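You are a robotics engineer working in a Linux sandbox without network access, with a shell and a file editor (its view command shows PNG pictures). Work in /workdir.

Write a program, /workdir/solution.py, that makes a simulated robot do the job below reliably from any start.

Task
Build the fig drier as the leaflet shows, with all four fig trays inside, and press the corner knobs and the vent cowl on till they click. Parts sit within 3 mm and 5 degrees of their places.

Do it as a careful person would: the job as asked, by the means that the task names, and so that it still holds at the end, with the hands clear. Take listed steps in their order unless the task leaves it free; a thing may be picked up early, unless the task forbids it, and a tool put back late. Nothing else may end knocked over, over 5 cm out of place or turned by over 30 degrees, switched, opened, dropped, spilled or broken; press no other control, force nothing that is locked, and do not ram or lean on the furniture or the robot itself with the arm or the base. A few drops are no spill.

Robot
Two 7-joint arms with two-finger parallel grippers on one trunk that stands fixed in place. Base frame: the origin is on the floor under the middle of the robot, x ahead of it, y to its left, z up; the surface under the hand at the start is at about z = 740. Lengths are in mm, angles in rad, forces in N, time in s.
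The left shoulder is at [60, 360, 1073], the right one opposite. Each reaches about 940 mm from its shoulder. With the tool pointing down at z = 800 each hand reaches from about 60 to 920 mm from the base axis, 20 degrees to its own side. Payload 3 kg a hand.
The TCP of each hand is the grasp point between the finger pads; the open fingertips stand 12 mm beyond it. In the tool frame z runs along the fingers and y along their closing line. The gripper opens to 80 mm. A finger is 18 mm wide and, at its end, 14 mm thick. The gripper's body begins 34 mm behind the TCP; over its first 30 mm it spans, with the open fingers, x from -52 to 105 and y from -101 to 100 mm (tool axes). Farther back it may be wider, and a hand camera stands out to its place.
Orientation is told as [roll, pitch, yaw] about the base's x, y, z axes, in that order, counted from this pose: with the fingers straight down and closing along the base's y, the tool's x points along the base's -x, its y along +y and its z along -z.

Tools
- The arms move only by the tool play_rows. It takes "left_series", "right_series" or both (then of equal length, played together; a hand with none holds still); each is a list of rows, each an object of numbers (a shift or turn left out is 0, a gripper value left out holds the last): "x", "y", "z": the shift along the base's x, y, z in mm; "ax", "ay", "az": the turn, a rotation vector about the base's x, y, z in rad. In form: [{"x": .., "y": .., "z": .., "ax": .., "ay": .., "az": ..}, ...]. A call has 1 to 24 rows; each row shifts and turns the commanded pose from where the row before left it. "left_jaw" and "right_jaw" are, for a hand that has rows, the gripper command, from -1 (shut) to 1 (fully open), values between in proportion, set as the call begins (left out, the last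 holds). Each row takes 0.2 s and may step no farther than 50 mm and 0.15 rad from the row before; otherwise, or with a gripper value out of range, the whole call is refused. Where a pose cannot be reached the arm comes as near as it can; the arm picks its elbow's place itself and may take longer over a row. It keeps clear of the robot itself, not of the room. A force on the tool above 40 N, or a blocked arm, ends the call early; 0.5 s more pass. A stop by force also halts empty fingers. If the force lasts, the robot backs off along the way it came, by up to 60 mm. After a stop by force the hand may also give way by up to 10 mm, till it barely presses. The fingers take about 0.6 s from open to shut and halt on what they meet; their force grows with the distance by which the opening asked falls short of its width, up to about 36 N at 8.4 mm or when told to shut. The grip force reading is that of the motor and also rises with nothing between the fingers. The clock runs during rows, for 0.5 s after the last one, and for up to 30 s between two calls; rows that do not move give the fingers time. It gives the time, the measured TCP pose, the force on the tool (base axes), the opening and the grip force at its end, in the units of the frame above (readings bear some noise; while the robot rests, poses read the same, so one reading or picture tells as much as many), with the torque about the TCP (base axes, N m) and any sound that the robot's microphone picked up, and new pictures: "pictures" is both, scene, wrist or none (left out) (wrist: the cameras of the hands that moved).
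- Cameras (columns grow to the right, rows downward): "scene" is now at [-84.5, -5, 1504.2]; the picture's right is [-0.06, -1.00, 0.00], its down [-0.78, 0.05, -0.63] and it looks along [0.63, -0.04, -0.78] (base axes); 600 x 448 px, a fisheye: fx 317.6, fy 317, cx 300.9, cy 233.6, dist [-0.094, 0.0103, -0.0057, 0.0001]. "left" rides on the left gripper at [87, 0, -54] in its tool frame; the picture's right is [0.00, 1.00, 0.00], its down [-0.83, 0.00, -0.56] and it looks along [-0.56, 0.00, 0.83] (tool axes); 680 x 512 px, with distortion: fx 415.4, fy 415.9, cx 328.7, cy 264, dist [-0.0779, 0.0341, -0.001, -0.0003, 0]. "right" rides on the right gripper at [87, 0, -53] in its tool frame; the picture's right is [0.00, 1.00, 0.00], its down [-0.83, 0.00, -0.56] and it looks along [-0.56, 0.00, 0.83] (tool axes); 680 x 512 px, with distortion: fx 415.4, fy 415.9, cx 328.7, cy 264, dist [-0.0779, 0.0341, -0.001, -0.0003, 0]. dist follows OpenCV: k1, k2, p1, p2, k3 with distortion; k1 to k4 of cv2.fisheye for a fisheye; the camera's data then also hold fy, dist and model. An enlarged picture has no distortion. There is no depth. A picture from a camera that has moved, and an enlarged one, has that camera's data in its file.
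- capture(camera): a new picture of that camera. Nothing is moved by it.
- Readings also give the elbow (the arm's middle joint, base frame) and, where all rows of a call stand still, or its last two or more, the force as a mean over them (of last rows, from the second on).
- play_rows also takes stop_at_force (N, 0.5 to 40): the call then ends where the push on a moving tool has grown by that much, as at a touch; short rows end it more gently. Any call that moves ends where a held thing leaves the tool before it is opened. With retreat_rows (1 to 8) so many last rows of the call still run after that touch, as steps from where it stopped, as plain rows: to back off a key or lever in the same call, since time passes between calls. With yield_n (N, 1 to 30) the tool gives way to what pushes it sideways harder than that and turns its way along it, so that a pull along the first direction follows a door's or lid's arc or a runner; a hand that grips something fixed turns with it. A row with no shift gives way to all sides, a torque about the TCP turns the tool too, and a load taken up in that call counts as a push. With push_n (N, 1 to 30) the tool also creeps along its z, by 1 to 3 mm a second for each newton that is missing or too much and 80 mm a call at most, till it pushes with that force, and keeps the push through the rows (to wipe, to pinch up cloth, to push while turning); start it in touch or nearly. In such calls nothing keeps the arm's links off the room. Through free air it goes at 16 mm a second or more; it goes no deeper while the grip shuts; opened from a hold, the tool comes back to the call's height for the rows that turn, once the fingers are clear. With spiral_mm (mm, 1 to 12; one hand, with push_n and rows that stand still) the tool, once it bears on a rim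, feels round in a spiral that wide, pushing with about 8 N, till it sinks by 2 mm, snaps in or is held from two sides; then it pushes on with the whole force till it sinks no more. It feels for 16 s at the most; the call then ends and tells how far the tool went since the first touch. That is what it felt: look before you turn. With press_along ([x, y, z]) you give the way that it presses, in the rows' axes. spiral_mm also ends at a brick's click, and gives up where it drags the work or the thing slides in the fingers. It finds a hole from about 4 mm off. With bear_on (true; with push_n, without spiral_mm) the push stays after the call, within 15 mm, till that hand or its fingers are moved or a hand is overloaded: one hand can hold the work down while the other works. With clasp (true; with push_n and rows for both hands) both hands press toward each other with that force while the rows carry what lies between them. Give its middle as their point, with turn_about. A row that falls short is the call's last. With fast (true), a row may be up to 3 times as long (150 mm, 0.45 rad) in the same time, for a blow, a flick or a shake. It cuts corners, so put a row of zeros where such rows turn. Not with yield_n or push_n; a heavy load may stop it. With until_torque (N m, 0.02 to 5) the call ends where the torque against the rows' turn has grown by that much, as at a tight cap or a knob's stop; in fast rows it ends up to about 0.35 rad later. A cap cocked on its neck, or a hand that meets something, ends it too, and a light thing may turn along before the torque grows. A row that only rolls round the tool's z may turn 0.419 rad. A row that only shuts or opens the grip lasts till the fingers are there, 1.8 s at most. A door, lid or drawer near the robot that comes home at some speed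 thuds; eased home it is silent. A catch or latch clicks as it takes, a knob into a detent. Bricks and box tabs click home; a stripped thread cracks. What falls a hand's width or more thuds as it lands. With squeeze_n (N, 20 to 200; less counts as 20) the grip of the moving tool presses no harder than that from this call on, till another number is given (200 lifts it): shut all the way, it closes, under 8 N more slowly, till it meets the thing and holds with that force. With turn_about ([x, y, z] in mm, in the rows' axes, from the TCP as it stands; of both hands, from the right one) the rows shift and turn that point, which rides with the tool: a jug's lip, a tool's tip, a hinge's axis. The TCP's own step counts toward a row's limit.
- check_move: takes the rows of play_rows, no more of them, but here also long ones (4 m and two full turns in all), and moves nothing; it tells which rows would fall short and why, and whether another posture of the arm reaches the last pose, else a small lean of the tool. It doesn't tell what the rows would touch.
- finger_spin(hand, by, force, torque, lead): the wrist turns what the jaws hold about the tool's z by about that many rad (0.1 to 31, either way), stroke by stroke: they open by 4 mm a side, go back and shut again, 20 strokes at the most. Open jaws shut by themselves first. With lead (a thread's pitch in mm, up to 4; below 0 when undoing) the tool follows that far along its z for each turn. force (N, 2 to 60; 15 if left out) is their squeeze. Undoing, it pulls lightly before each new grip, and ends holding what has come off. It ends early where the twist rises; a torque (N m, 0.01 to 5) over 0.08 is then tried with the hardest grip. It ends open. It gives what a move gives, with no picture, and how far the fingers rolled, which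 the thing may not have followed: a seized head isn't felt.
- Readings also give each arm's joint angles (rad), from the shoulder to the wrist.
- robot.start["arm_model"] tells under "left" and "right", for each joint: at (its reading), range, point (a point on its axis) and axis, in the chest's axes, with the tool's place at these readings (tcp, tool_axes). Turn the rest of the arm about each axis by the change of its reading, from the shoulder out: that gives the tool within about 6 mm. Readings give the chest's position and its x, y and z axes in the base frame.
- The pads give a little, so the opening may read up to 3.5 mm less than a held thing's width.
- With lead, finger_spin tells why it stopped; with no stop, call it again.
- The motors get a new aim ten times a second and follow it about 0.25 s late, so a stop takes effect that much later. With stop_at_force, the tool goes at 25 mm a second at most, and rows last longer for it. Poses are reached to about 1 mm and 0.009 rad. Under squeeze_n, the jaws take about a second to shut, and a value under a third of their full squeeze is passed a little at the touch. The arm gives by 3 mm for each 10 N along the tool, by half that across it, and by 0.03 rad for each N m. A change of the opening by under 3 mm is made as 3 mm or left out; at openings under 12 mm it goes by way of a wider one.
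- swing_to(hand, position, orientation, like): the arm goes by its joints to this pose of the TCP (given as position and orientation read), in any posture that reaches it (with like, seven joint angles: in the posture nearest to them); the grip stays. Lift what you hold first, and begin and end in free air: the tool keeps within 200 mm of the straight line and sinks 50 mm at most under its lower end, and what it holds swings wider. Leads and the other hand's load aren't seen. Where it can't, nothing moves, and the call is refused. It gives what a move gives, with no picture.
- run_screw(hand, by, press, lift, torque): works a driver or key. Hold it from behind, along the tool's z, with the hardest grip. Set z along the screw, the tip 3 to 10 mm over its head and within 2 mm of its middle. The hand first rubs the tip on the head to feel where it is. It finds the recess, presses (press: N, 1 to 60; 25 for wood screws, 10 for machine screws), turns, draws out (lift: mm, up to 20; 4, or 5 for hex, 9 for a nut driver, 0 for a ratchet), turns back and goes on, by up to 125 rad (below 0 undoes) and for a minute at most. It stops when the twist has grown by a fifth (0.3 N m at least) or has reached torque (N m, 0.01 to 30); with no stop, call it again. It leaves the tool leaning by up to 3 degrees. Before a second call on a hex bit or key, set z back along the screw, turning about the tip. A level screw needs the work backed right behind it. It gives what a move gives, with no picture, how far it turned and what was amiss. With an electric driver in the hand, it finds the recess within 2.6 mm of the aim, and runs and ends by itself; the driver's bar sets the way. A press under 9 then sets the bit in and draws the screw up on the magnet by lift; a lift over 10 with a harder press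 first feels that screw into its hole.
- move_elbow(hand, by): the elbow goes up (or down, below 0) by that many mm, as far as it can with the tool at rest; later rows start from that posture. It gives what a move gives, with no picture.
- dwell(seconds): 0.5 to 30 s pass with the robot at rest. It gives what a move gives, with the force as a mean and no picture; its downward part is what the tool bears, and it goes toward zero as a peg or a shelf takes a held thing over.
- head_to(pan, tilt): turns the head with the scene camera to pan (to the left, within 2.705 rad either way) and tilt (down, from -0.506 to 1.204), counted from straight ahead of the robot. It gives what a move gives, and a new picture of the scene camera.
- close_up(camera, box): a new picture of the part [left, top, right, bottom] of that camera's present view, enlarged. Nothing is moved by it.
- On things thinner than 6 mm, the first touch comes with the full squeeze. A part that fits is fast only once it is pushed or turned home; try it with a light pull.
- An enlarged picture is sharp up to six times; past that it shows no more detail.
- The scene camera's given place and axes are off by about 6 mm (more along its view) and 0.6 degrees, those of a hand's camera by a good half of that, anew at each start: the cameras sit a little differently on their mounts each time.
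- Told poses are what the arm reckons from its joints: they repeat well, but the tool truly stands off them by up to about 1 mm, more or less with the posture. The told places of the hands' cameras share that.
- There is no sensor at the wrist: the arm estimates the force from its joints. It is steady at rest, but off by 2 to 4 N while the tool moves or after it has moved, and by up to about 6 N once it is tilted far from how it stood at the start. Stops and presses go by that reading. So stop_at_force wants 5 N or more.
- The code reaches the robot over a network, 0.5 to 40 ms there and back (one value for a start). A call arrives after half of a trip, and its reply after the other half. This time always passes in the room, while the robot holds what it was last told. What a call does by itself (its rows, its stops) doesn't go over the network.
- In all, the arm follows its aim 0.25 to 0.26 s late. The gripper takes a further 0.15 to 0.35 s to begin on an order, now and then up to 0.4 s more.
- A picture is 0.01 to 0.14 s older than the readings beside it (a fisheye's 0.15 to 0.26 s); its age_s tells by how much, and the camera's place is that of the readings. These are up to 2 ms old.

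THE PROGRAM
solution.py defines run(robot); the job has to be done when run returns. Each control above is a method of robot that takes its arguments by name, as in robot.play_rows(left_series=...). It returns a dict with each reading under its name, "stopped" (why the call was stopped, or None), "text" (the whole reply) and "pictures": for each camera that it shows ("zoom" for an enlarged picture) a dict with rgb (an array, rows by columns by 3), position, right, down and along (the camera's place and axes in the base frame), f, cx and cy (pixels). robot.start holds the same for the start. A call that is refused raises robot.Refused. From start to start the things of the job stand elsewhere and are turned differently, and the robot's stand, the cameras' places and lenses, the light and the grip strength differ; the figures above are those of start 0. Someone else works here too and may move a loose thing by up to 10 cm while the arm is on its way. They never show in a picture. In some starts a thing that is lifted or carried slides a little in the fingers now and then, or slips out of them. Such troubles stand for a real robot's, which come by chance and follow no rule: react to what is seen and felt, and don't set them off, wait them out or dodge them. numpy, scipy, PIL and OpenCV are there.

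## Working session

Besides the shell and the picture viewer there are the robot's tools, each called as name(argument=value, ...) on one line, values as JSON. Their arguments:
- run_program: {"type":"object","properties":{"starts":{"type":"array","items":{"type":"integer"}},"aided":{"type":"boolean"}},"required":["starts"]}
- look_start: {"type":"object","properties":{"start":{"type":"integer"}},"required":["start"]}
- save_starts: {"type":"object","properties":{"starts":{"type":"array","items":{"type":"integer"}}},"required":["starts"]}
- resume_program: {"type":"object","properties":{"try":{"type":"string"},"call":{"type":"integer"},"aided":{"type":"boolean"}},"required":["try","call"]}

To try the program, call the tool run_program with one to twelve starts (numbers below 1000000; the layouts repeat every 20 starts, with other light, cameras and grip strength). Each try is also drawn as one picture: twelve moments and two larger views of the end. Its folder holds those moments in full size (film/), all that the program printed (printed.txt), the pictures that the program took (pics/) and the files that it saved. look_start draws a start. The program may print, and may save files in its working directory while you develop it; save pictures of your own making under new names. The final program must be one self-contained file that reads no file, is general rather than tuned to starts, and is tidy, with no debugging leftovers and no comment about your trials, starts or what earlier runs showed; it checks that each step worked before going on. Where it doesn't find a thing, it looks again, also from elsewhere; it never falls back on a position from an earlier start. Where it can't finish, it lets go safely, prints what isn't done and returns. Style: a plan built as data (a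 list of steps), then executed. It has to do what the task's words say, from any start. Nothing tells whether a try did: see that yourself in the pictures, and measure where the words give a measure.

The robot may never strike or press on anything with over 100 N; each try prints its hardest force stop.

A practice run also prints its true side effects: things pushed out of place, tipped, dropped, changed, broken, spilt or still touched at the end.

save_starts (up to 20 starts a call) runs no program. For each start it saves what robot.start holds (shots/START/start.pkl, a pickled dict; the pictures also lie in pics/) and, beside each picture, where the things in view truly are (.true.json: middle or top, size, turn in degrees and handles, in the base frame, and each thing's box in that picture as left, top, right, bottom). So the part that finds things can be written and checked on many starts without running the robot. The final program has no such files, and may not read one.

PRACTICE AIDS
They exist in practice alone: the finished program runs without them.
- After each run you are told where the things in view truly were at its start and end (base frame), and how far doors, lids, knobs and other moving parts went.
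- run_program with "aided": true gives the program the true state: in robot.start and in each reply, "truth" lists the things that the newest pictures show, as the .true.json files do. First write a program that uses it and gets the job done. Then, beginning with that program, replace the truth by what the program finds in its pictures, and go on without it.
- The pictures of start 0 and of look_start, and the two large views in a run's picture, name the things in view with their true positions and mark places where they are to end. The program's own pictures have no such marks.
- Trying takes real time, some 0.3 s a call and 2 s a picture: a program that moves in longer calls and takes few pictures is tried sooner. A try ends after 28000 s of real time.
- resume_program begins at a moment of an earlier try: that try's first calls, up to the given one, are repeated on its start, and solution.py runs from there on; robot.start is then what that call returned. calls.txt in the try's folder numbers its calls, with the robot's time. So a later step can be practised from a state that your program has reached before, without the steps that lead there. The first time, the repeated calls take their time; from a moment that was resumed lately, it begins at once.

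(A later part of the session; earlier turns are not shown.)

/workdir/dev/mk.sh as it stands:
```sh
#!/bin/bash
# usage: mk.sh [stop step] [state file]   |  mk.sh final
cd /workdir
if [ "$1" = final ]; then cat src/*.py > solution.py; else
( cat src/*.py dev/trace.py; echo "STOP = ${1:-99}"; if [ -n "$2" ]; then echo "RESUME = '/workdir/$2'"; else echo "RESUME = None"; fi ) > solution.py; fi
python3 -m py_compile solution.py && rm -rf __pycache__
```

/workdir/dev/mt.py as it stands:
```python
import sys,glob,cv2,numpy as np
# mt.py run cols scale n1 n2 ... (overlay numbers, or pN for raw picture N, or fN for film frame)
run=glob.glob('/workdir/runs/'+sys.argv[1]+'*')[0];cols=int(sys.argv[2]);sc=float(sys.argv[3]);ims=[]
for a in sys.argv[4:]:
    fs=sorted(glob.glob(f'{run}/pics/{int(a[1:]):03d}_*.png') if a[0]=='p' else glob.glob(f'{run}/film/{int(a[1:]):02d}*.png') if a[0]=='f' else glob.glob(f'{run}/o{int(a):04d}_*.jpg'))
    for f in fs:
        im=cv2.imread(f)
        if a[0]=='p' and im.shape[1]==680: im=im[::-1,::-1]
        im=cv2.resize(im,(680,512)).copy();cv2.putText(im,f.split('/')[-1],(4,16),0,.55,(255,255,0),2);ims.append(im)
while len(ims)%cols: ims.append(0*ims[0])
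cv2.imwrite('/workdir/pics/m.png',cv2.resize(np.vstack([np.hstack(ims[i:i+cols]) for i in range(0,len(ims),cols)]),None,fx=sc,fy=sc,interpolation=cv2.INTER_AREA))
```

```bash
cd /workdir && cat runs/010_start0/log.txt
```

```text
x+1 err   1.0   0.8   0.1   0.0   0.0   0.0 q    0    4    0   -7    0    3    1 F [-1.2, 0.0, 1.2] [-0.06, -0.03, -0.11]
x+1 err   0.5   0.8   0.0   0.0   0.0   2.0 q    0    4    0   -7    0    2    1 F [-1.4, 0.0, 1.3] [-0.04, -0.04, -0.11]
x+1 err   0.2   0.8   0.0   0.0   0.0   2.0 q    0    4    0   -7    0    2    1 F [-1.3, 0.0, 1.3] [-0.04, -0.05, -0.11]
x+1 err  -0.1   0.8   0.0   0.0   0.0   0.0 q    0    4    0   -7    0    2    1 F [-1.3, 0.0, 1.3] [-0.04, -0.05, -0.11]
x+1 err   0.7   0.7   0.1   0.0   0.0   0.0 q    0    7    0  -11   -2    3    1 F [-1.0, -0.4, 0.8] [-0.01, 0.0, -0.1]
x-1 err   1.0   0.7   0.2   0.0   0.0   2.0 q    0    7    0  -11   -2    3    1 F [-1.1, -0.4, 0.8] [0.0, 0.0, -0.11]
x-1 err   0.4   1.1   0.2   0.0   0.0   2.0 q    0    6    0   -7    0    2    1 F [0.1, -0.7, 0.9] [0.06, 0.08, -0.07]
x-1 err   0.8   0.9  -0.1   0.0   0.0   2.0 q    0    6    0   -9    0    2    1 F [-0.2, -1.0, 0.8] [0.1, 0.05, -0.06]
x-1 err   0.2   0.6  -0.2   0.0   0.0   0.0 q    0    2    0   -4    0    2    1 F [-0.7, 0.1, 2.8] [-0.03, -0.07, -0.03]
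x-1 err   0.5   0.6  -0.1   0.0   0.0   0.0 q    0    2    0   -4    0    2    1 F [-0.8, 0.1, 2.8] [-0.02, -0.08, -0.04]
y+1 err   0.5   0.3  -0.2   0.0   0.0   2.0 q    0    2    0   -4    0    2    1 F [-0.8, 0.1, 2.8] [-0.02, -0.08, -0.04]
y+1 err   0.5  -0.0  -0.1   0.0   0.0   2.0 q    0    2    0   -4    0    2    1 F [-0.8, 0.0, 2.8] [-0.02, -0.08, -0.04]
y+1 err   0.5  -0.3  -0.1   0.0   0.0   0.0 q    0    2    0   -4    0    2    1 F [-0.8, 0.0, 2.8] [-0.02, -0.07, -0.03]
y+1 err   0.5   0.4  -0.2   0.0   0.0   2.0 q    2    4    0   -7    0    2    3 F [-1.8, -0.1, 2.4] [-0.03, -0.17, 0.04]
y-1 err   0.4   0.7  -0.2   0.0   0.0   2.0 q    2    4    0   -7    0    2    3 F [-1.8, -0.1, 2.4] [-0.02, -0.18, 0.05]
y-1 err   0.6   0.1  -0.3   0.0   0.0   2.0 q    0    2    0   -4    0    2    1 F [-1.1, -0.8, 2.8] [0.06, -0.11, 0.0]
y-1 err   0.6   0.5  -0.2   0.0   0.0   2.0 q    0    2    0   -4    0    2    1 F [-1.1, -0.9, 2.8] [0.07, -0.13, 0.0]
y-1 err   0.6   0.8  -0.2   0.0   0.0   2.0 q    0    2    0   -4    0    2    1 F [-1.1, -0.9, 2.8] [0.07, -0.12, -0.01]
p+1 err   0.6   0.8  -0.2   0.0  -2.0   2.0 q    0    2    0   -4    0    2    1 F [-1.1, -0.9, 2.8] [0.07, -0.11, -0.01]
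p+1 err   0.6   0.8  -0.2   0.0  -4.0   2.0 q    0    2    0   -4    0    2    1 F [-1.1, -0.9, 2.8] [0.07, -0.13, 0.0]
p+1 err   0.7   0.8  -0.2   1.0   3.0   2.0 q    0    7    0  -13    3   12   -2 F [-0.4, 2.5, 2.0] [-0.35, 0.02, -0.02]
p+1 err   0.7   0.8  -0.2   1.0   1.0   2.0 q    0    7    0  -13    3   12   -2 F [-0.4, 2.5, 2.0] [-0.35, 0.02, -0.03]
p-1 err   0.7   0.8  -0.2   1.0   3.0   2.0 q    0    7    0  -13    3   12   -2 F [-0.4, 2.5, 1.9] [-0.35, 0.03, -0.02]
p-1 err   0.7   0.8  -0.2   1.0   5.0   2.0 q    0    7    0  -13    3   12   -2 F [-0.4, 2.5, 1.9] [-0.35, 0.02, -0.01]
p-1 err   0.6   0.8  -0.2   0.0  -2.0   2.0 q    0    2    0   -4    0    2    1 F [-0.4, 1.7, 2.7] [-0.23, 0.04, -0.01]
p-1 err   0.6   0.8  -0.2   0.0   0.0   2.0 q    0    2    0   -4    0    2    1 F [-0.6, 1.7, 2.7] [-0.23, 0.02, -0.01]
still err   0.5   0.8  -0.2   0.0   0.0   2.0 q    0    2    0   -4    0    2    1 F [-0.6, 1.6, 2.7] [-0.23, 0.02, -0.02]
still err   0.6   0.8  -0.2   0.0   0.0   2.0 q    0    2    0   -4    0    2    1 F [-0.6, 1.7, 2.7] [-0.25, 0.03, -0.03]
still err   0.6   0.8  -0.2   0.0   0.0   2.0 q    0    2    0   -4    0    2    1 F [-0.6, 1.7, 2.7] [-0.24, 0.03, -0.01]
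up err   0.8   0.7  -0.5   0.0   0.0   2.0 q    0    0    0   -9    0    9    1 F [-0.3, 2.0, 2.7] [-0.3, 0.0, 0.0]
dn err   0.5   0.8  -0.1   0.0   0.0   2.0 q    0    2    0   -4    0    2    1 F [0.4, 0.3, 3.6] [-0.22, 0.11, 0.1]
up err   0.7   0.8  -0.7   0.0   0.0   2.0 q    0    0    0   -9    0    9    1 F [-1.7, 1.8, 1.7] [-0.34, -0.06, 0.07]
dn err   0.6  -0.1  -0.3   0.0   0.0   2.0 q    0    2    0   -2    0    0    0 F [0.0, 0.1, 1.1] [-0.2, 0.24, 0.0]
up err   0.6   0.4  -0.4   0.0   0.0   2.0 q    0   -1    0   -9    2    9    0 F [-1.8, 2.5, 2.3] [-0.27, -0.15, 0.01]
dn err   0.6   0.5  -0.1   0.0   0.0   2.0 q    0    2    0   -4    0    2    1 F [-0.8, 2.4, 3.4] [-0.39, -0.03, 0.09]
d1 err   0.8   0.5   0.0   0.0   0.0   2.0 q    0    4    0   -2    0   -2    1 F [-0.1, 1.2, 4.0] [-0.28, -0.03, 0.08]
d1 err   0.4   0.5  -0.1   0.0   0.0   2.0 q    0    4    0    0    0   -4    1 F [0.3, 0.9, 4.5] [-0.23, 0.01, 0.0]
d1 err   0.4   0.7  -0.2   0.0   0.0   2.0 q    0    6    0    1    0   -5    1 F [0.3, 0.0, 3.0] [-0.04, 0.06, -0.01]
d1 err   0.5   0.3  -0.5   0.0   0.0   2.0 q    2    6    0    1   -2   -9    1 F [0.8, -0.5, 3.0] [0.02, 0.07, 0.04]
d1 err   0.6   0.3  -0.3   0.0   0.0   2.0 q    2    7    0    3   -2  -11    1 F [0.0, -0.3, 1.8] [0.04, -0.03, 0.0]
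d1 err   0.4   0.5  -0.5   0.0   0.0   2.0 q    2    7   -2    5   -2  -14    1 F [0.2, -0.8, 2.2] [0.06, 0.05, 0.0]
out err   0.6   0.2  -0.5   0.0   0.0   2.0 q    3   13    0  -13   -2    0    3 F [-1.4, 1.7, 1.9] [-0.14, -0.19, 0.04]
in err   0.6  -0.1  -0.4   0.0   0.0   2.0 q    0    6   -2    3    0   -9    1 F [-1.1, 2.3, 2.2] [-0.26, -0.01, 0.23]
dn err   0.6  -0.1  -0.6   0.0   0.0   2.0 q    0    7   -2    5   -2  -14    1 F [-2.4, 3.0, 3.1] [-0.39, -0.15, 0.11]
out err   0.1   0.4  -0.3   0.0   0.0   2.0 q    3   11    0  -11   -2    0    3 F [-1.4, 1.1, 1.5] [-0.19, -0.11, -0.08]
in err   1.0   0.6  -0.4   0.0   0.0   2.0 q    2    7   -2    1   -2   -9    1 F [-0.7, 1.3, 1.3] [-0.21, 0.02, 0.04]
dn err   0.4   0.5   0.1   0.0   0.0   2.0 q    2    7   -2    5   -2  -12    1 F [-2.3, 1.3, 1.8] [-0.17, -0.17, 0.11]
out err   0.5   0.7  -0.4   0.0   0.0   2.0 q    3   13    0  -13   -2    0    5 F [-2.7, 0.1, 2.1] [0.06, -0.19, -0.08]
in err   0.3   0.6  -0.2   0.0   0.0   2.0 q    2    6   -2    3   -2   -9    1 F [-0.7, 1.3, 1.7] [-0.15, -0.09, -0.06]
dn err   0.5   0.7  -1.0   0.0   0.0   2.0 q    2    9   -2    5   -2  -14    3 F [-3.1, 1.5, 1.4] [-0.23, -0.35, 0.0]
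d20 err   0.7  -0.1  -0.7   0.0   0.0   2.0 q    2   27   -4   31   -7  -58    5 F [0.2, 0.2, 2.3] [-0.05, 0.06, 0.13]
d20 err   0.9   0.1  -0.4   0.0   0.0   0.0 q    5   49   -7   50  -14 -100    8 F [-0.7, 2.0, 2.2] [-0.29, -0.01, 0.05]
d20 err   0.3  -0.1  -0.1   0.0   0.0   2.0 q    7   74  -11   71  -21 -143   13 F [0.1, 0.3, 0.9] [-0.14, -0.02, 0.14]
d20 err   1.2   0.1  -0.2   0.0   0.0   0.0 q    9  102  -14   85  -28 -185   17 F [-1.1, 1.6, 1.5] [-0.21, -0.06, 0.11]
```

```bash
cd /workdir
python3 dev/mt.py 009_start0 3 0.75 61 73 75 116 117 167
```

```text
(no output)
```

View /workdir/pics/m.png

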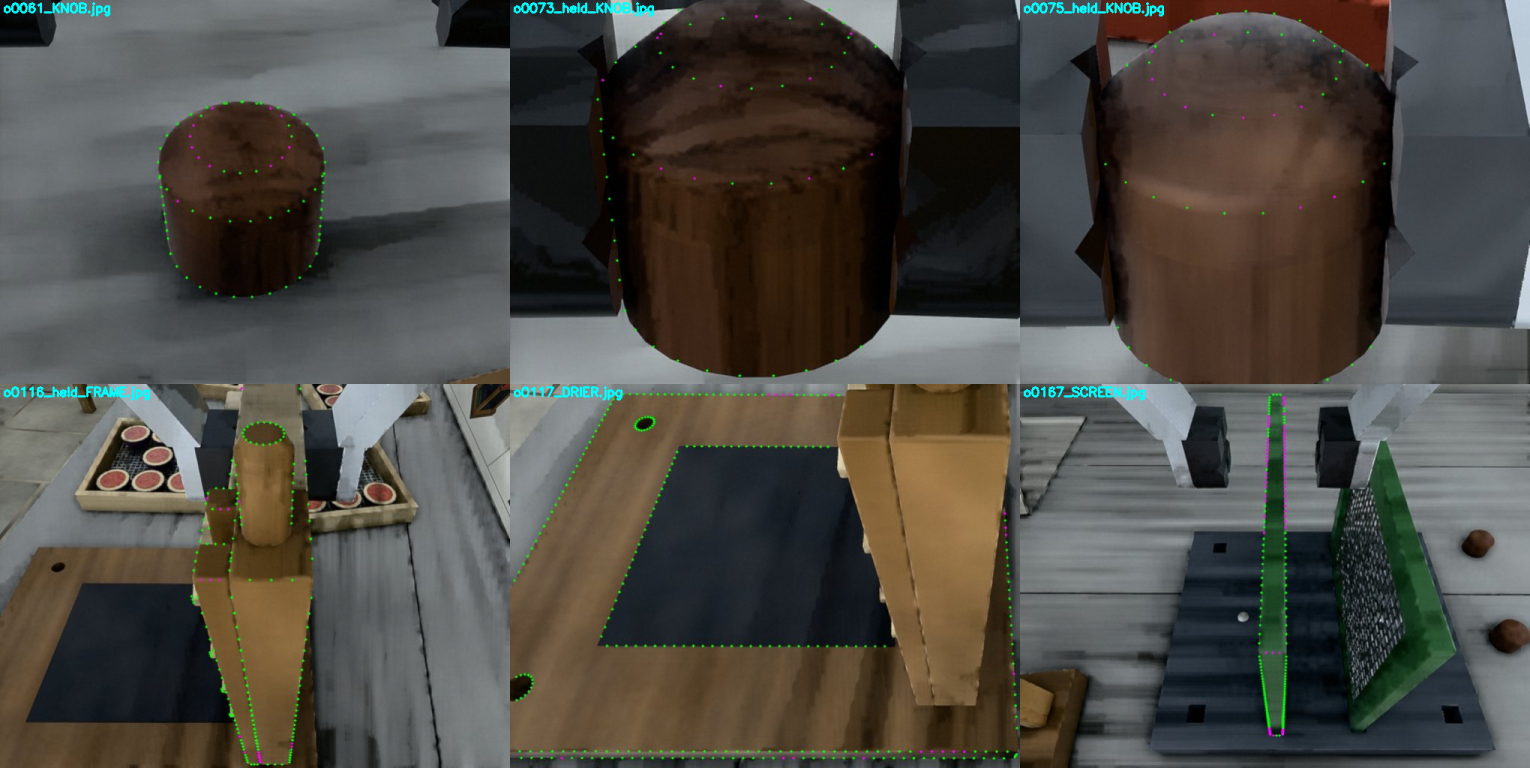

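```bash
cd /workdir && ls && ls src dev runs && wc -l src/*.py
```

```text
dev
pics
runs
shots
solution.py
src
start0
dev:
base0.py
c1.py
cal.pkl
exp.py
f1.py
layouts.py
m1.py
m2.py
meas.py
mk.sh
mont.py
mt.py
o1.py
o2.py
o3.py
off.py
trace.py

runs:
002_start1
003_start0
004_start0
005_start0
006_start0
007_start0
007_start1
007_start10
007_start12
007_start17
007_start9
008_start10
009_start0
010_start0

src:
10_geometry.py
20_shapes.py
30_vision.py
40_finding.py
50_kinds.py
60_arm.py
70_bench.py
80_builder.py
90_plan.py
   76 src/10_geometry.py
  133 src/20_shapes.py
  145 src/30_vision.py
  103 src/40_finding.py
   69 src/50_kinds.py
  135 src/60_arm.py
  242 src/70_bench.py
  424 src/80_builder.py
   39 src/90_plan.py
 1366 total
```

```bash
cd /workdir && cat src/00* src/10* src/20* src/30* 2>/dev/null
```

```text
"""Builds the fig drier as its leaflet shows. Lengths are in mm, angles in rad."""
import itertools
import math
from dataclasses import dataclass, field

import cv2
import numpy as np
from scipy.optimize import least_squares
from scipy.spatial.transform import Rotation

# ---------------------------------------------------------------- poses

IDENTITY = np.eye(4)
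QUARTER = math.pi / 2


def motion(step):
    """The pose of a shift and a rotation vector."""
    result = np.eye(4)
    result[:3, :3] = Rotation.from_rotvec(step[3:6]).as_matrix()
    result[:3, 3] = step[:3]
    return result


def step_of(pose):
    """The shift and the rotation vector of a pose."""
    return np.r_[pose[:3, 3], Rotation.from_matrix(pose[:3, :3]).as_rotvec()]


def at(x=0.0, y=0.0, z=0.0, yaw=0.0):
    return motion([x, y, z, 0.0, 0.0, yaw])


def pitched(angle):
    return motion([0.0, 0.0, 0.0, 0.0, angle, 0.0])


def raised(pose, height):
    return at(z=height) @ pose


def inverse(pose):
    return np.linalg.inv(pose)


def moved(pose, points):
    return np.asarray(points, float) @ pose[:3, :3].T + pose[:3, 3]


def yaw_of(pose):
    """The heading of the pose's y axis, less a quarter turn."""
    return math.atan2(-pose[0, 1], pose[1, 1])


def lean_of(pose):
    return math.acos(min(1.0, abs(pose[2, 2])))


def upright(pose, z=None):
    return at(pose[0, 3], pose[1, 3], pose[2, 3] if z is None else z, yaw_of(pose))


def wrapped(angle, period=2 * math.pi):
    return (angle + period / 2) % period - period / 2


def apart(one, other):
    """The level distance between two poses."""
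    return float(np.linalg.norm(one[:2, 3] - other[:2, 3]))


def both(*values):
    """Every combination of signs of the values."""
    return list(itertools.product(*[(value, -value) for value in values]))


# ---------------------------------------------------------------- shapes


def box(x0, x1, y0, y1, z0, z1):
    return np.sort([[x0, y0, z0], [x1, y1, z1]], axis=0).astype(float)


class Shape:
    """Boxes, upright rods (x, y, z0, z1, radius), level rings (x, y, z, radius) and edgeless meshes."""

    def __init__(self, boxes=(), rods=(), rings=(), meshes=(), step=4.0):
        self.boxes, self.rods = [*boxes, *meshes], list(rods)
        points, ways = [np.zeros((0, 3))], [np.zeros((0, 3))]
        for low, high in boxes:
            for axis in range(3):
                length = high[axis] - low[axis]
                count = int(max(3, length / step)) if length > 3 else 0
                for u, v in itertools.product((low, high), repeat=2):
                    line = np.zeros((count, 3))
                    line[:, axis] = np.linspace(low[axis], high[axis], count + 2)[1:-1]
                    line[:, axis - 1], line[:, axis - 2] = u[axis - 1], v[axis - 2]
                    points.append(line)
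                    ways.append(np.tile(np.eye(3)[axis], (count, 1)))
        for x, y, z, radius in rings:
            turn = np.linspace(0, 2 * math.pi, int(max(20, 2.5 * radius)), endpoint=False)
            points.append([x, y, z] + radius * np.c_[np.cos(turn), np.sin(turn), 0 * turn])
            ways.append(np.c_[-np.sin(turn), np.cos(turn), 0 * turn])
        self.points, self.ways = np.vstack(points), np.vstack(ways)

    @staticmethod
    def joined(members):
        """One shape of several (shape, pose), each turned by whole quarters at most."""
        whole = Shape()
        for shape, pose in members:
            whole.boxes += [np.sort(moved(pose, corners), axis=0) for corners in shape.boxes]
            whole.rods += [(*moved(pose, (x, y, z0)), z1 + pose[2, 3], radius) for x, y, z0, z1, radius in shape.rods]
            whole.points = np.vstack([whole.points, moved(pose, shape.points)])
            whole.ways = np.vstack([whole.ways, shape.ways @ pose[:3, :3].T])
        return whole

    def contains(self, points, margin):
        """Whether any of the points lies within the margin of one of the boxes."""
        return any(((points > low - margin) & (points < high + margin)).all(1).any() for low, high in self.boxes)

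    def gap(self, points):
        """How far the nearest of the points lies outside the shape's level outline."""
        return float((np.abs(points[..., :2]) - np.abs(self.points[:, :2]).max(0)).max(-1).min())

    def hides(self, eye, points, margin=-0.03):
        """Which of the points lie behind this shape, seen from the eye (all in its own frame)."""
        rays = points - eye
        rays[np.abs(rays) < 1e-9] = 1e-9
        hidden = np.zeros(len(points), bool)
        for low, high in self.boxes:
            a, b = (low - margin - eye) / rays, (high + margin - eye) / rays
            enter, leave = np.minimum(a, b).max(1), np.maximum(a, b).min(1)
            hidden |= (enter < leave) & (enter < 1) & (leave > 0)
        for x, y, z0, z1, radius in self.rods:
            offset = eye[:2] - (x, y)
            square = (rays[:, :2] ** 2).sum(1)
            middle = -(rays[:, :2] @ offset) / square
            spread = middle ** 2 - (offset @ offset - (radius + margin) ** 2) / square
            half = np.sqrt(np.maximum(spread, 0))
            a, b = (z0 - margin - eye[2]) / rays[:, 2], (z1 + margin - eye[2]) / rays[:, 2]
            enter = np.maximum(middle - half, np.minimum(a, b))
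            leave = np.minimum(middle + half, np.maximum(a, b))
            hidden |= (enter < leave) & (enter < 1) & (leave > 0)
        return hidden

    def edges(self, eye):
        """Points on the edges that show from the eye, and the edges' directions there."""
        points, ways = [self.points], [self.ways]
        for x, y, z0, z1, radius in self.rods:
            distance = math.hypot(eye[0] - x, eye[1] - y)
            if distance > 1.5 * radius and z1 - z0 > 5:
                heights = np.linspace(z0, z1, 10)[1:-1]
                for side in (1, -1):
                    turn = math.atan2(eye[1] - y, eye[0] - x) + side * math.acos(radius / distance)
                    points.append([(x + radius * math.cos(turn), y + radius * math.sin(turn), z) for z in heights])
                    ways.append(np.tile([0.0, 0.0, 1.0], (len(heights), 1)))
        points, ways = np.vstack(points), np.vstack(ways)
        shown = ~self.hides(eye, points)
        return points[shown], ways[shown]


# Every part has its origin in the middle of the face that it stands on. The drier is as wide as
# the base's x and opens along its y. A side frame's x points into the drier.
POST_X, POST_Y = 84.0, 68.0
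GROOVE_Y = 67.1
RUNNER_TOPS = (16.0, 48.0, 80.0, 112.0)
BASE_HEIGHT, FRAME_HEIGHT, SCREEN_HEIGHT, TRAY_HEIGHT, ROOF_HEIGHT = 18.0, 141.7, 140.0, 18.0, 8.0
PEG_BELOW, PEG_ABOVE = 14.0, 18.2
TRAY_DEPTH, TRAY_WALL = 121.0, 7.0
COLLAR_TOP = 24.0
FIGS = [(0.0, 0.0)] + [(x, y) for x in (42.0, -42.0) for y in (34.0, 0.0, -34.0)]

BASE = Shape(boxes=[box(-108, 108, -90, 90, 0, BASE_HEIGHT), box(-60, 60, -52, 52, 17, 18.4)],
             rings=[(x, y, BASE_HEIGHT, 4.85) for x, y in both(POST_X, POST_Y)])
FRAME = Shape(
    boxes=[box(-8, 8, -56, 56, 128, FRAME_HEIGHT)]
    + [box(x0, x1, side * y0, side * y1, 0, FRAME_HEIGHT) for side in (1, -1)
       for x0, x1, y0, y1 in ((-8, 6, 56, 80), (6, 12, 56, 62.4), (6, 12, 71.8, 80))]
    + [box(12, 21, -60, 60, top - 6, top - 0.2) for top in RUNNER_TOPS]
    + [box(-2, 12, -56, 56, top - 6, top + 5.6) for top in RUNNER_TOPS],
    rods=[(0, y, z0, z1, 4.5) for y in (POST_Y, -POST_Y)
          for z0, z1 in ((FRAME_HEIGHT, FRAME_HEIGHT + PEG_ABOVE - 3), (3 - PEG_BELOW, 0))],
    rings=[(0, y, FRAME_HEIGHT + PEG_ABOVE, 2.95) for y in (POST_Y, -POST_Y)],
    meshes=[box(-3, -2, -56, 56, 0, 128)], step=5.0)
SCREEN = Shape(boxes=[box(-4, 4, -77, 77, 0, SCREEN_HEIGHT)], step=3.0)
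TRAY = Shape(boxes=[box(side * 63, side * 70, -60.5, 60.5, 0, TRAY_HEIGHT) for side in (1, -1)]
             + [box(-63, 63, side * 53.5, side * 60.5, 0, TRAY_HEIGHT) for side in (1, -1)],
             rings=[(x, y, 15.2, 16.0) for x, y in FIGS], meshes=[box(-63, 63, -53.5, 53.5, 0, 1)])
ROOF = Shape(boxes=[box(-100, 100, -83, 83, 0, ROOF_HEIGHT)], rods=[(0, 0, ROOF_HEIGHT, COLLAR_TOP, 18.0)],
             rings=[(x, y, ROOF_HEIGHT, 5.25) for x, y in both(POST_X, POST_Y)]
             + [(0, 0, COLLAR_TOP, 18.0), (0, 0, COLLAR_TOP, 13.0)])
KNOB = Shape(rods=[(0, 0, 0, 16, 11.0)], rings=[(0, 0, 0, 11.0), (0, 0, 16, 11.0), (0, 0, 20, 6.5)])
COWL = Shape(rods=[(0, 0, 0, 10, 12.0), (0, 0, 10, 23.4, 17.5), (0, 0, 23.4, 26.7, 21.0)],
             rings=[(0, 0, 0, 12.0), (0, 0, 10, 17.5), (0, 0, 23.4, 21.0), (0, 0, 26.7, 21.0)])
RACK = Shape(boxes=[box(-106, 106, -90, 90, 0, 18)])
FRAMES_IN_RACK = (at(-80.5, 0, 22), at(80.5, 0, 22, math.pi))
SCREENS_IN_RACK = (at(-25, 0, 5), at(25, 0, 5))
FULL_RACK = Shape.joined([(RACK, IDENTITY)] + [(FRAME, pose) for pose in FRAMES_IN_RACK]
                         + [(SCREEN, pose) for pose in SCREENS_IN_RACK])


def hand_shape(opening):
    """The gripper about its grasp point: z is up the fingers, y across them, the camera is at -x."""
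    fingers = [box(-half, half, side * opening / 2, side * (opening / 2 + thickness), z0, z1) for side in (1, -1)
               for half, thickness, z0, z1 in ((9, 14, -12, 2), (10, 20, 2, 14), (11, 26, 14, 34))]
    return Shape(boxes=fingers + [box(-32, 32, -101, 101, 34, 100), box(-105, 52, -17, 17, 36, 80),
                                  box(-48, 48, -48, 48, 100, 260), box(-35, 35, -88, 0, 95, 140)], step=40.0)


# ---------------------------------------------------------------- pictures


class View:
    """A picture with its camera; mount_error corrects the camera's told pose."""

    def __init__(self, picture, mount_error=IDENTITY):
        self.picture, self.told = picture, np.eye(4)
        axes = np.column_stack([picture[name] for name in ("right", "down", "along")])
        self.told[:3, :3] = Rotation.from_matrix(axes).as_matrix()
        self.told[:3, 3] = picture["position"]
        self.pose = self.told @ mount_error
        self.focal = np.array([picture["f"], picture.get("fy", picture["f"])], float)
        self.centre = np.array([picture["cx"], picture["cy"]], float)
        self.lens = picture.get("model")
        self.distortion = picture.get("dist")
        self.image = cv2.GaussianBlur(np.asarray(picture["rgb"], np.float32), (0, 0), 0.7)
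        self.size = np.array(self.image.shape[1::-1])
        self.tones = None

    def tone(self, name):
        self.tones = self.tones or tones(self.image)
        return self.tones[name]

    def pixels(self, points, pose=IDENTITY):
        """Where points, given in the frame of pose, show in the picture."""
        local = moved(inverse(self.pose) @ pose, points)
        flat = local[..., :2] / np.maximum(local[..., 2:], 1e-3)
        square = (flat ** 2).sum(-1, keepdims=True)
        if self.lens == "fisheye":
            radius = np.sqrt(square) + 1e-9
            angle = np.arctan(radius)
            flat = flat * angle * np.polyval([*self.distortion[::-1], 1], angle ** 2) / radius
        elif self.distortion is not None:
            k1, k2, p1, p2, k3 = self.distortion
            square = np.minimum(square, 2.0)
            x, y = np.clip(flat[..., :1], -2, 2), np.clip(flat[..., 1:], -2, 2)
            flat = flat * np.polyval([k3, k2, k1, 1], square) + np.concatenate(
                [2 * p1 * x * y + p2 * (square + 2 * x * x), p1 * (square + 2 * y * y) + 2 * p2 * x * y], -1)
        return flat * self.focal + self.centre

    def inside(self, pixels, border=3):
        return ((pixels > border) & (pixels < self.size - 1 - border)).all(-1)

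    def box_around(self, points):
        """The part of the picture that holds these points, as far as they are in it."""
        pixels = np.clip(self.pixels(points), 0, self.size - 1)
        half = np.clip((np.ptp(pixels, axis=0) / self.size).max(), 0.17, 1.0) * (self.size - 1) / 2
        middle = np.clip((pixels.min(0) + pixels.max(0)) / 2, half, self.size - 1 - half)
        return [int(value) for value in (*(middle - half + 0.5), *(middle + half + 0.5))]

    def sample(self, pixels, image=None):
        pixels = np.clip(pixels, -1e4, 1e4).astype(np.float32)
        return cv2.remap(self.image if image is None else image, pixels[..., 0], pixels[..., 1],
                         cv2.INTER_LINEAR, borderMode=cv2.BORDER_REPLICATE)


class Trace:
    """The edges of a shape in a view, each matched to the picture's nearest clear edge."""

    def __init__(self, view, shape, pose, blockers, reach):
        eye = view.pose[:3, 3]
        points, ways = shape.edges(moved(inverse(pose), eye))
        keep = view.inside(view.pixels(points, pose))
        points, ways = points[keep], ways[keep]
        for blocker, place in blockers:
            back = inverse(place)
            keep = ~blocker.hides(moved(back, eye), moved(back @ pose, points), 0.5 * reach)
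            points, ways = points[keep], ways[keep]
        self.view, self.points = view, points
        self.pixels = view.pixels(points, pose)
        along = view.pixels(points + 0.01 * ways, pose) - self.pixels
        along /= np.linalg.norm(along, axis=1, keepdims=True) + 1e-12
        self.across = np.c_[-along[:, 1], along[:, 0]]
        self.scale = view.focal[0] / np.maximum(moved(inverse(view.pose) @ pose, points)[:, 2], 1.0)
        self.reach = np.maximum(2.0, reach * self.scale)
        self.offset, self.strength = self.match(along) if len(points) else (np.zeros(0), np.zeros(0))

    def match(self, along):
        steps = np.arange(-2 * math.ceil(self.reach.max()) - 4, 2 * math.ceil(self.reach.max()) + 5) / 2
        line = self.pixels[:, None] + steps[None, :, None] * self.across[:, None]
        root = np.sqrt(self.view.image)
        profile = sum(self.view.sample(line + side * along[:, None], root) for side in (-2, 0, 2)) / 3
        slope = np.linalg.norm(profile[:, 4:] - profile[:, :-4], axis=2)
        left, middle, right = slope[:, :-2], slope[:, 1:-1], slope[:, 2:]
        steps = steps[3:-3]
        share = steps / self.reach[:, None]
        merit = middle * (middle >= left) * (middle >= right) * (np.abs(share) <= 1) * np.exp(-share ** 2)
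        best = (np.arange(len(merit)), merit.argmax(1))
        bend = np.minimum(left[best] - 2 * middle[best] + right[best], -1e-6)
        offset = steps[best[1]] + 0.25 * np.clip((left[best] - right[best]) / bend, -2, 2)
        return offset, np.minimum(middle[best] * (merit[best] > 0), 1.0)

    def shift(self, pose):
        """How far each edge point moves across its edge when the shape takes this pose."""
        return ((self.view.pixels(self.points, pose) - self.pixels) * self.across).sum(1)

    def agreement(self):
        """For each edge point, how clearly the picture has an edge just there (0 to 1)."""
        return self.strength * (np.abs(self.offset) < np.maximum(0.8, 0.3 * self.scale))


COARSE = (4.0, 3.0, 2.0, 1.5, 1.0, 0.6, 0.6)
FINE = (1.5, 1.0, 0.6, 0.6)


def adjust(sights, place, spread, reaches=COARSE, start=None):
    """Finds the unknowns for which the shapes' edges lie on those in the pictures.

    sights: (view, shape, blockers) each; place(unknowns) gives a pose for each sight; spread is how
    far from zero each unknown is expected. Returns the unknowns and the share of edges that agree.
    """
    spread = np.asarray(spread, float)
    unknowns = np.zeros(len(spread)) if start is None else np.array(start, float)
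    agreement = np.zeros(0)
    for reach in reaches:
        traces = [Trace(view, shape, pose, blockers, reach)
                  for (view, shape, blockers), pose in zip(sights, place(unknowns))]
        agreement = np.concatenate([trace.agreement() for trace in traces])
        if len(agreement) < 8:
            return unknowns, 0.0
        offset, strength, scale, window = (np.concatenate([getattr(trace, name) for trace in traces])
                                           for name in ("offset", "strength", "scale", "reach"))
        slopes = np.column_stack([
            np.concatenate([trace.shift(pose) for trace, pose in zip(traces, place(unknowns + step))]) / 1e-3
            for step in 1e-3 * np.diag(spread)])
        trust = strength ** 2 / (1.0 + (0.25 * scale) ** 2)
        change = np.zeros(len(spread))
        for tolerance in (1.0, 1.0, 0.6, 0.6, 0.4, 0.4, 0.4):
            weight = trust / (1 + ((offset - slopes @ change) / (tolerance * window)) ** 2) ** 2
            change = np.linalg.solve(slopes.T @ (slopes * weight[:, None]) + np.eye(len(spread)),
                                     slopes.T @ (weight * offset) - unknowns / spread)
        unknowns = unknowns + change * spread
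    return unknowns, float(agreement.mean())


def fit(views, shape, guess, spread, blockers=(), reaches=COARSE, starts=(None,)):
    """The pose of a shape near a guess, and its agreement; spread is along and about its own axes."""
    sights = [(view, shape, blockers) for view in views]
    found = [adjust(sights, lambda step: [guess @ motion(step)] * len(views), spread, reaches, start)
             for start in starts]
    step, agreement = max(found, key=lambda result: result[1])
    return guess @ motion(step), agreement
```

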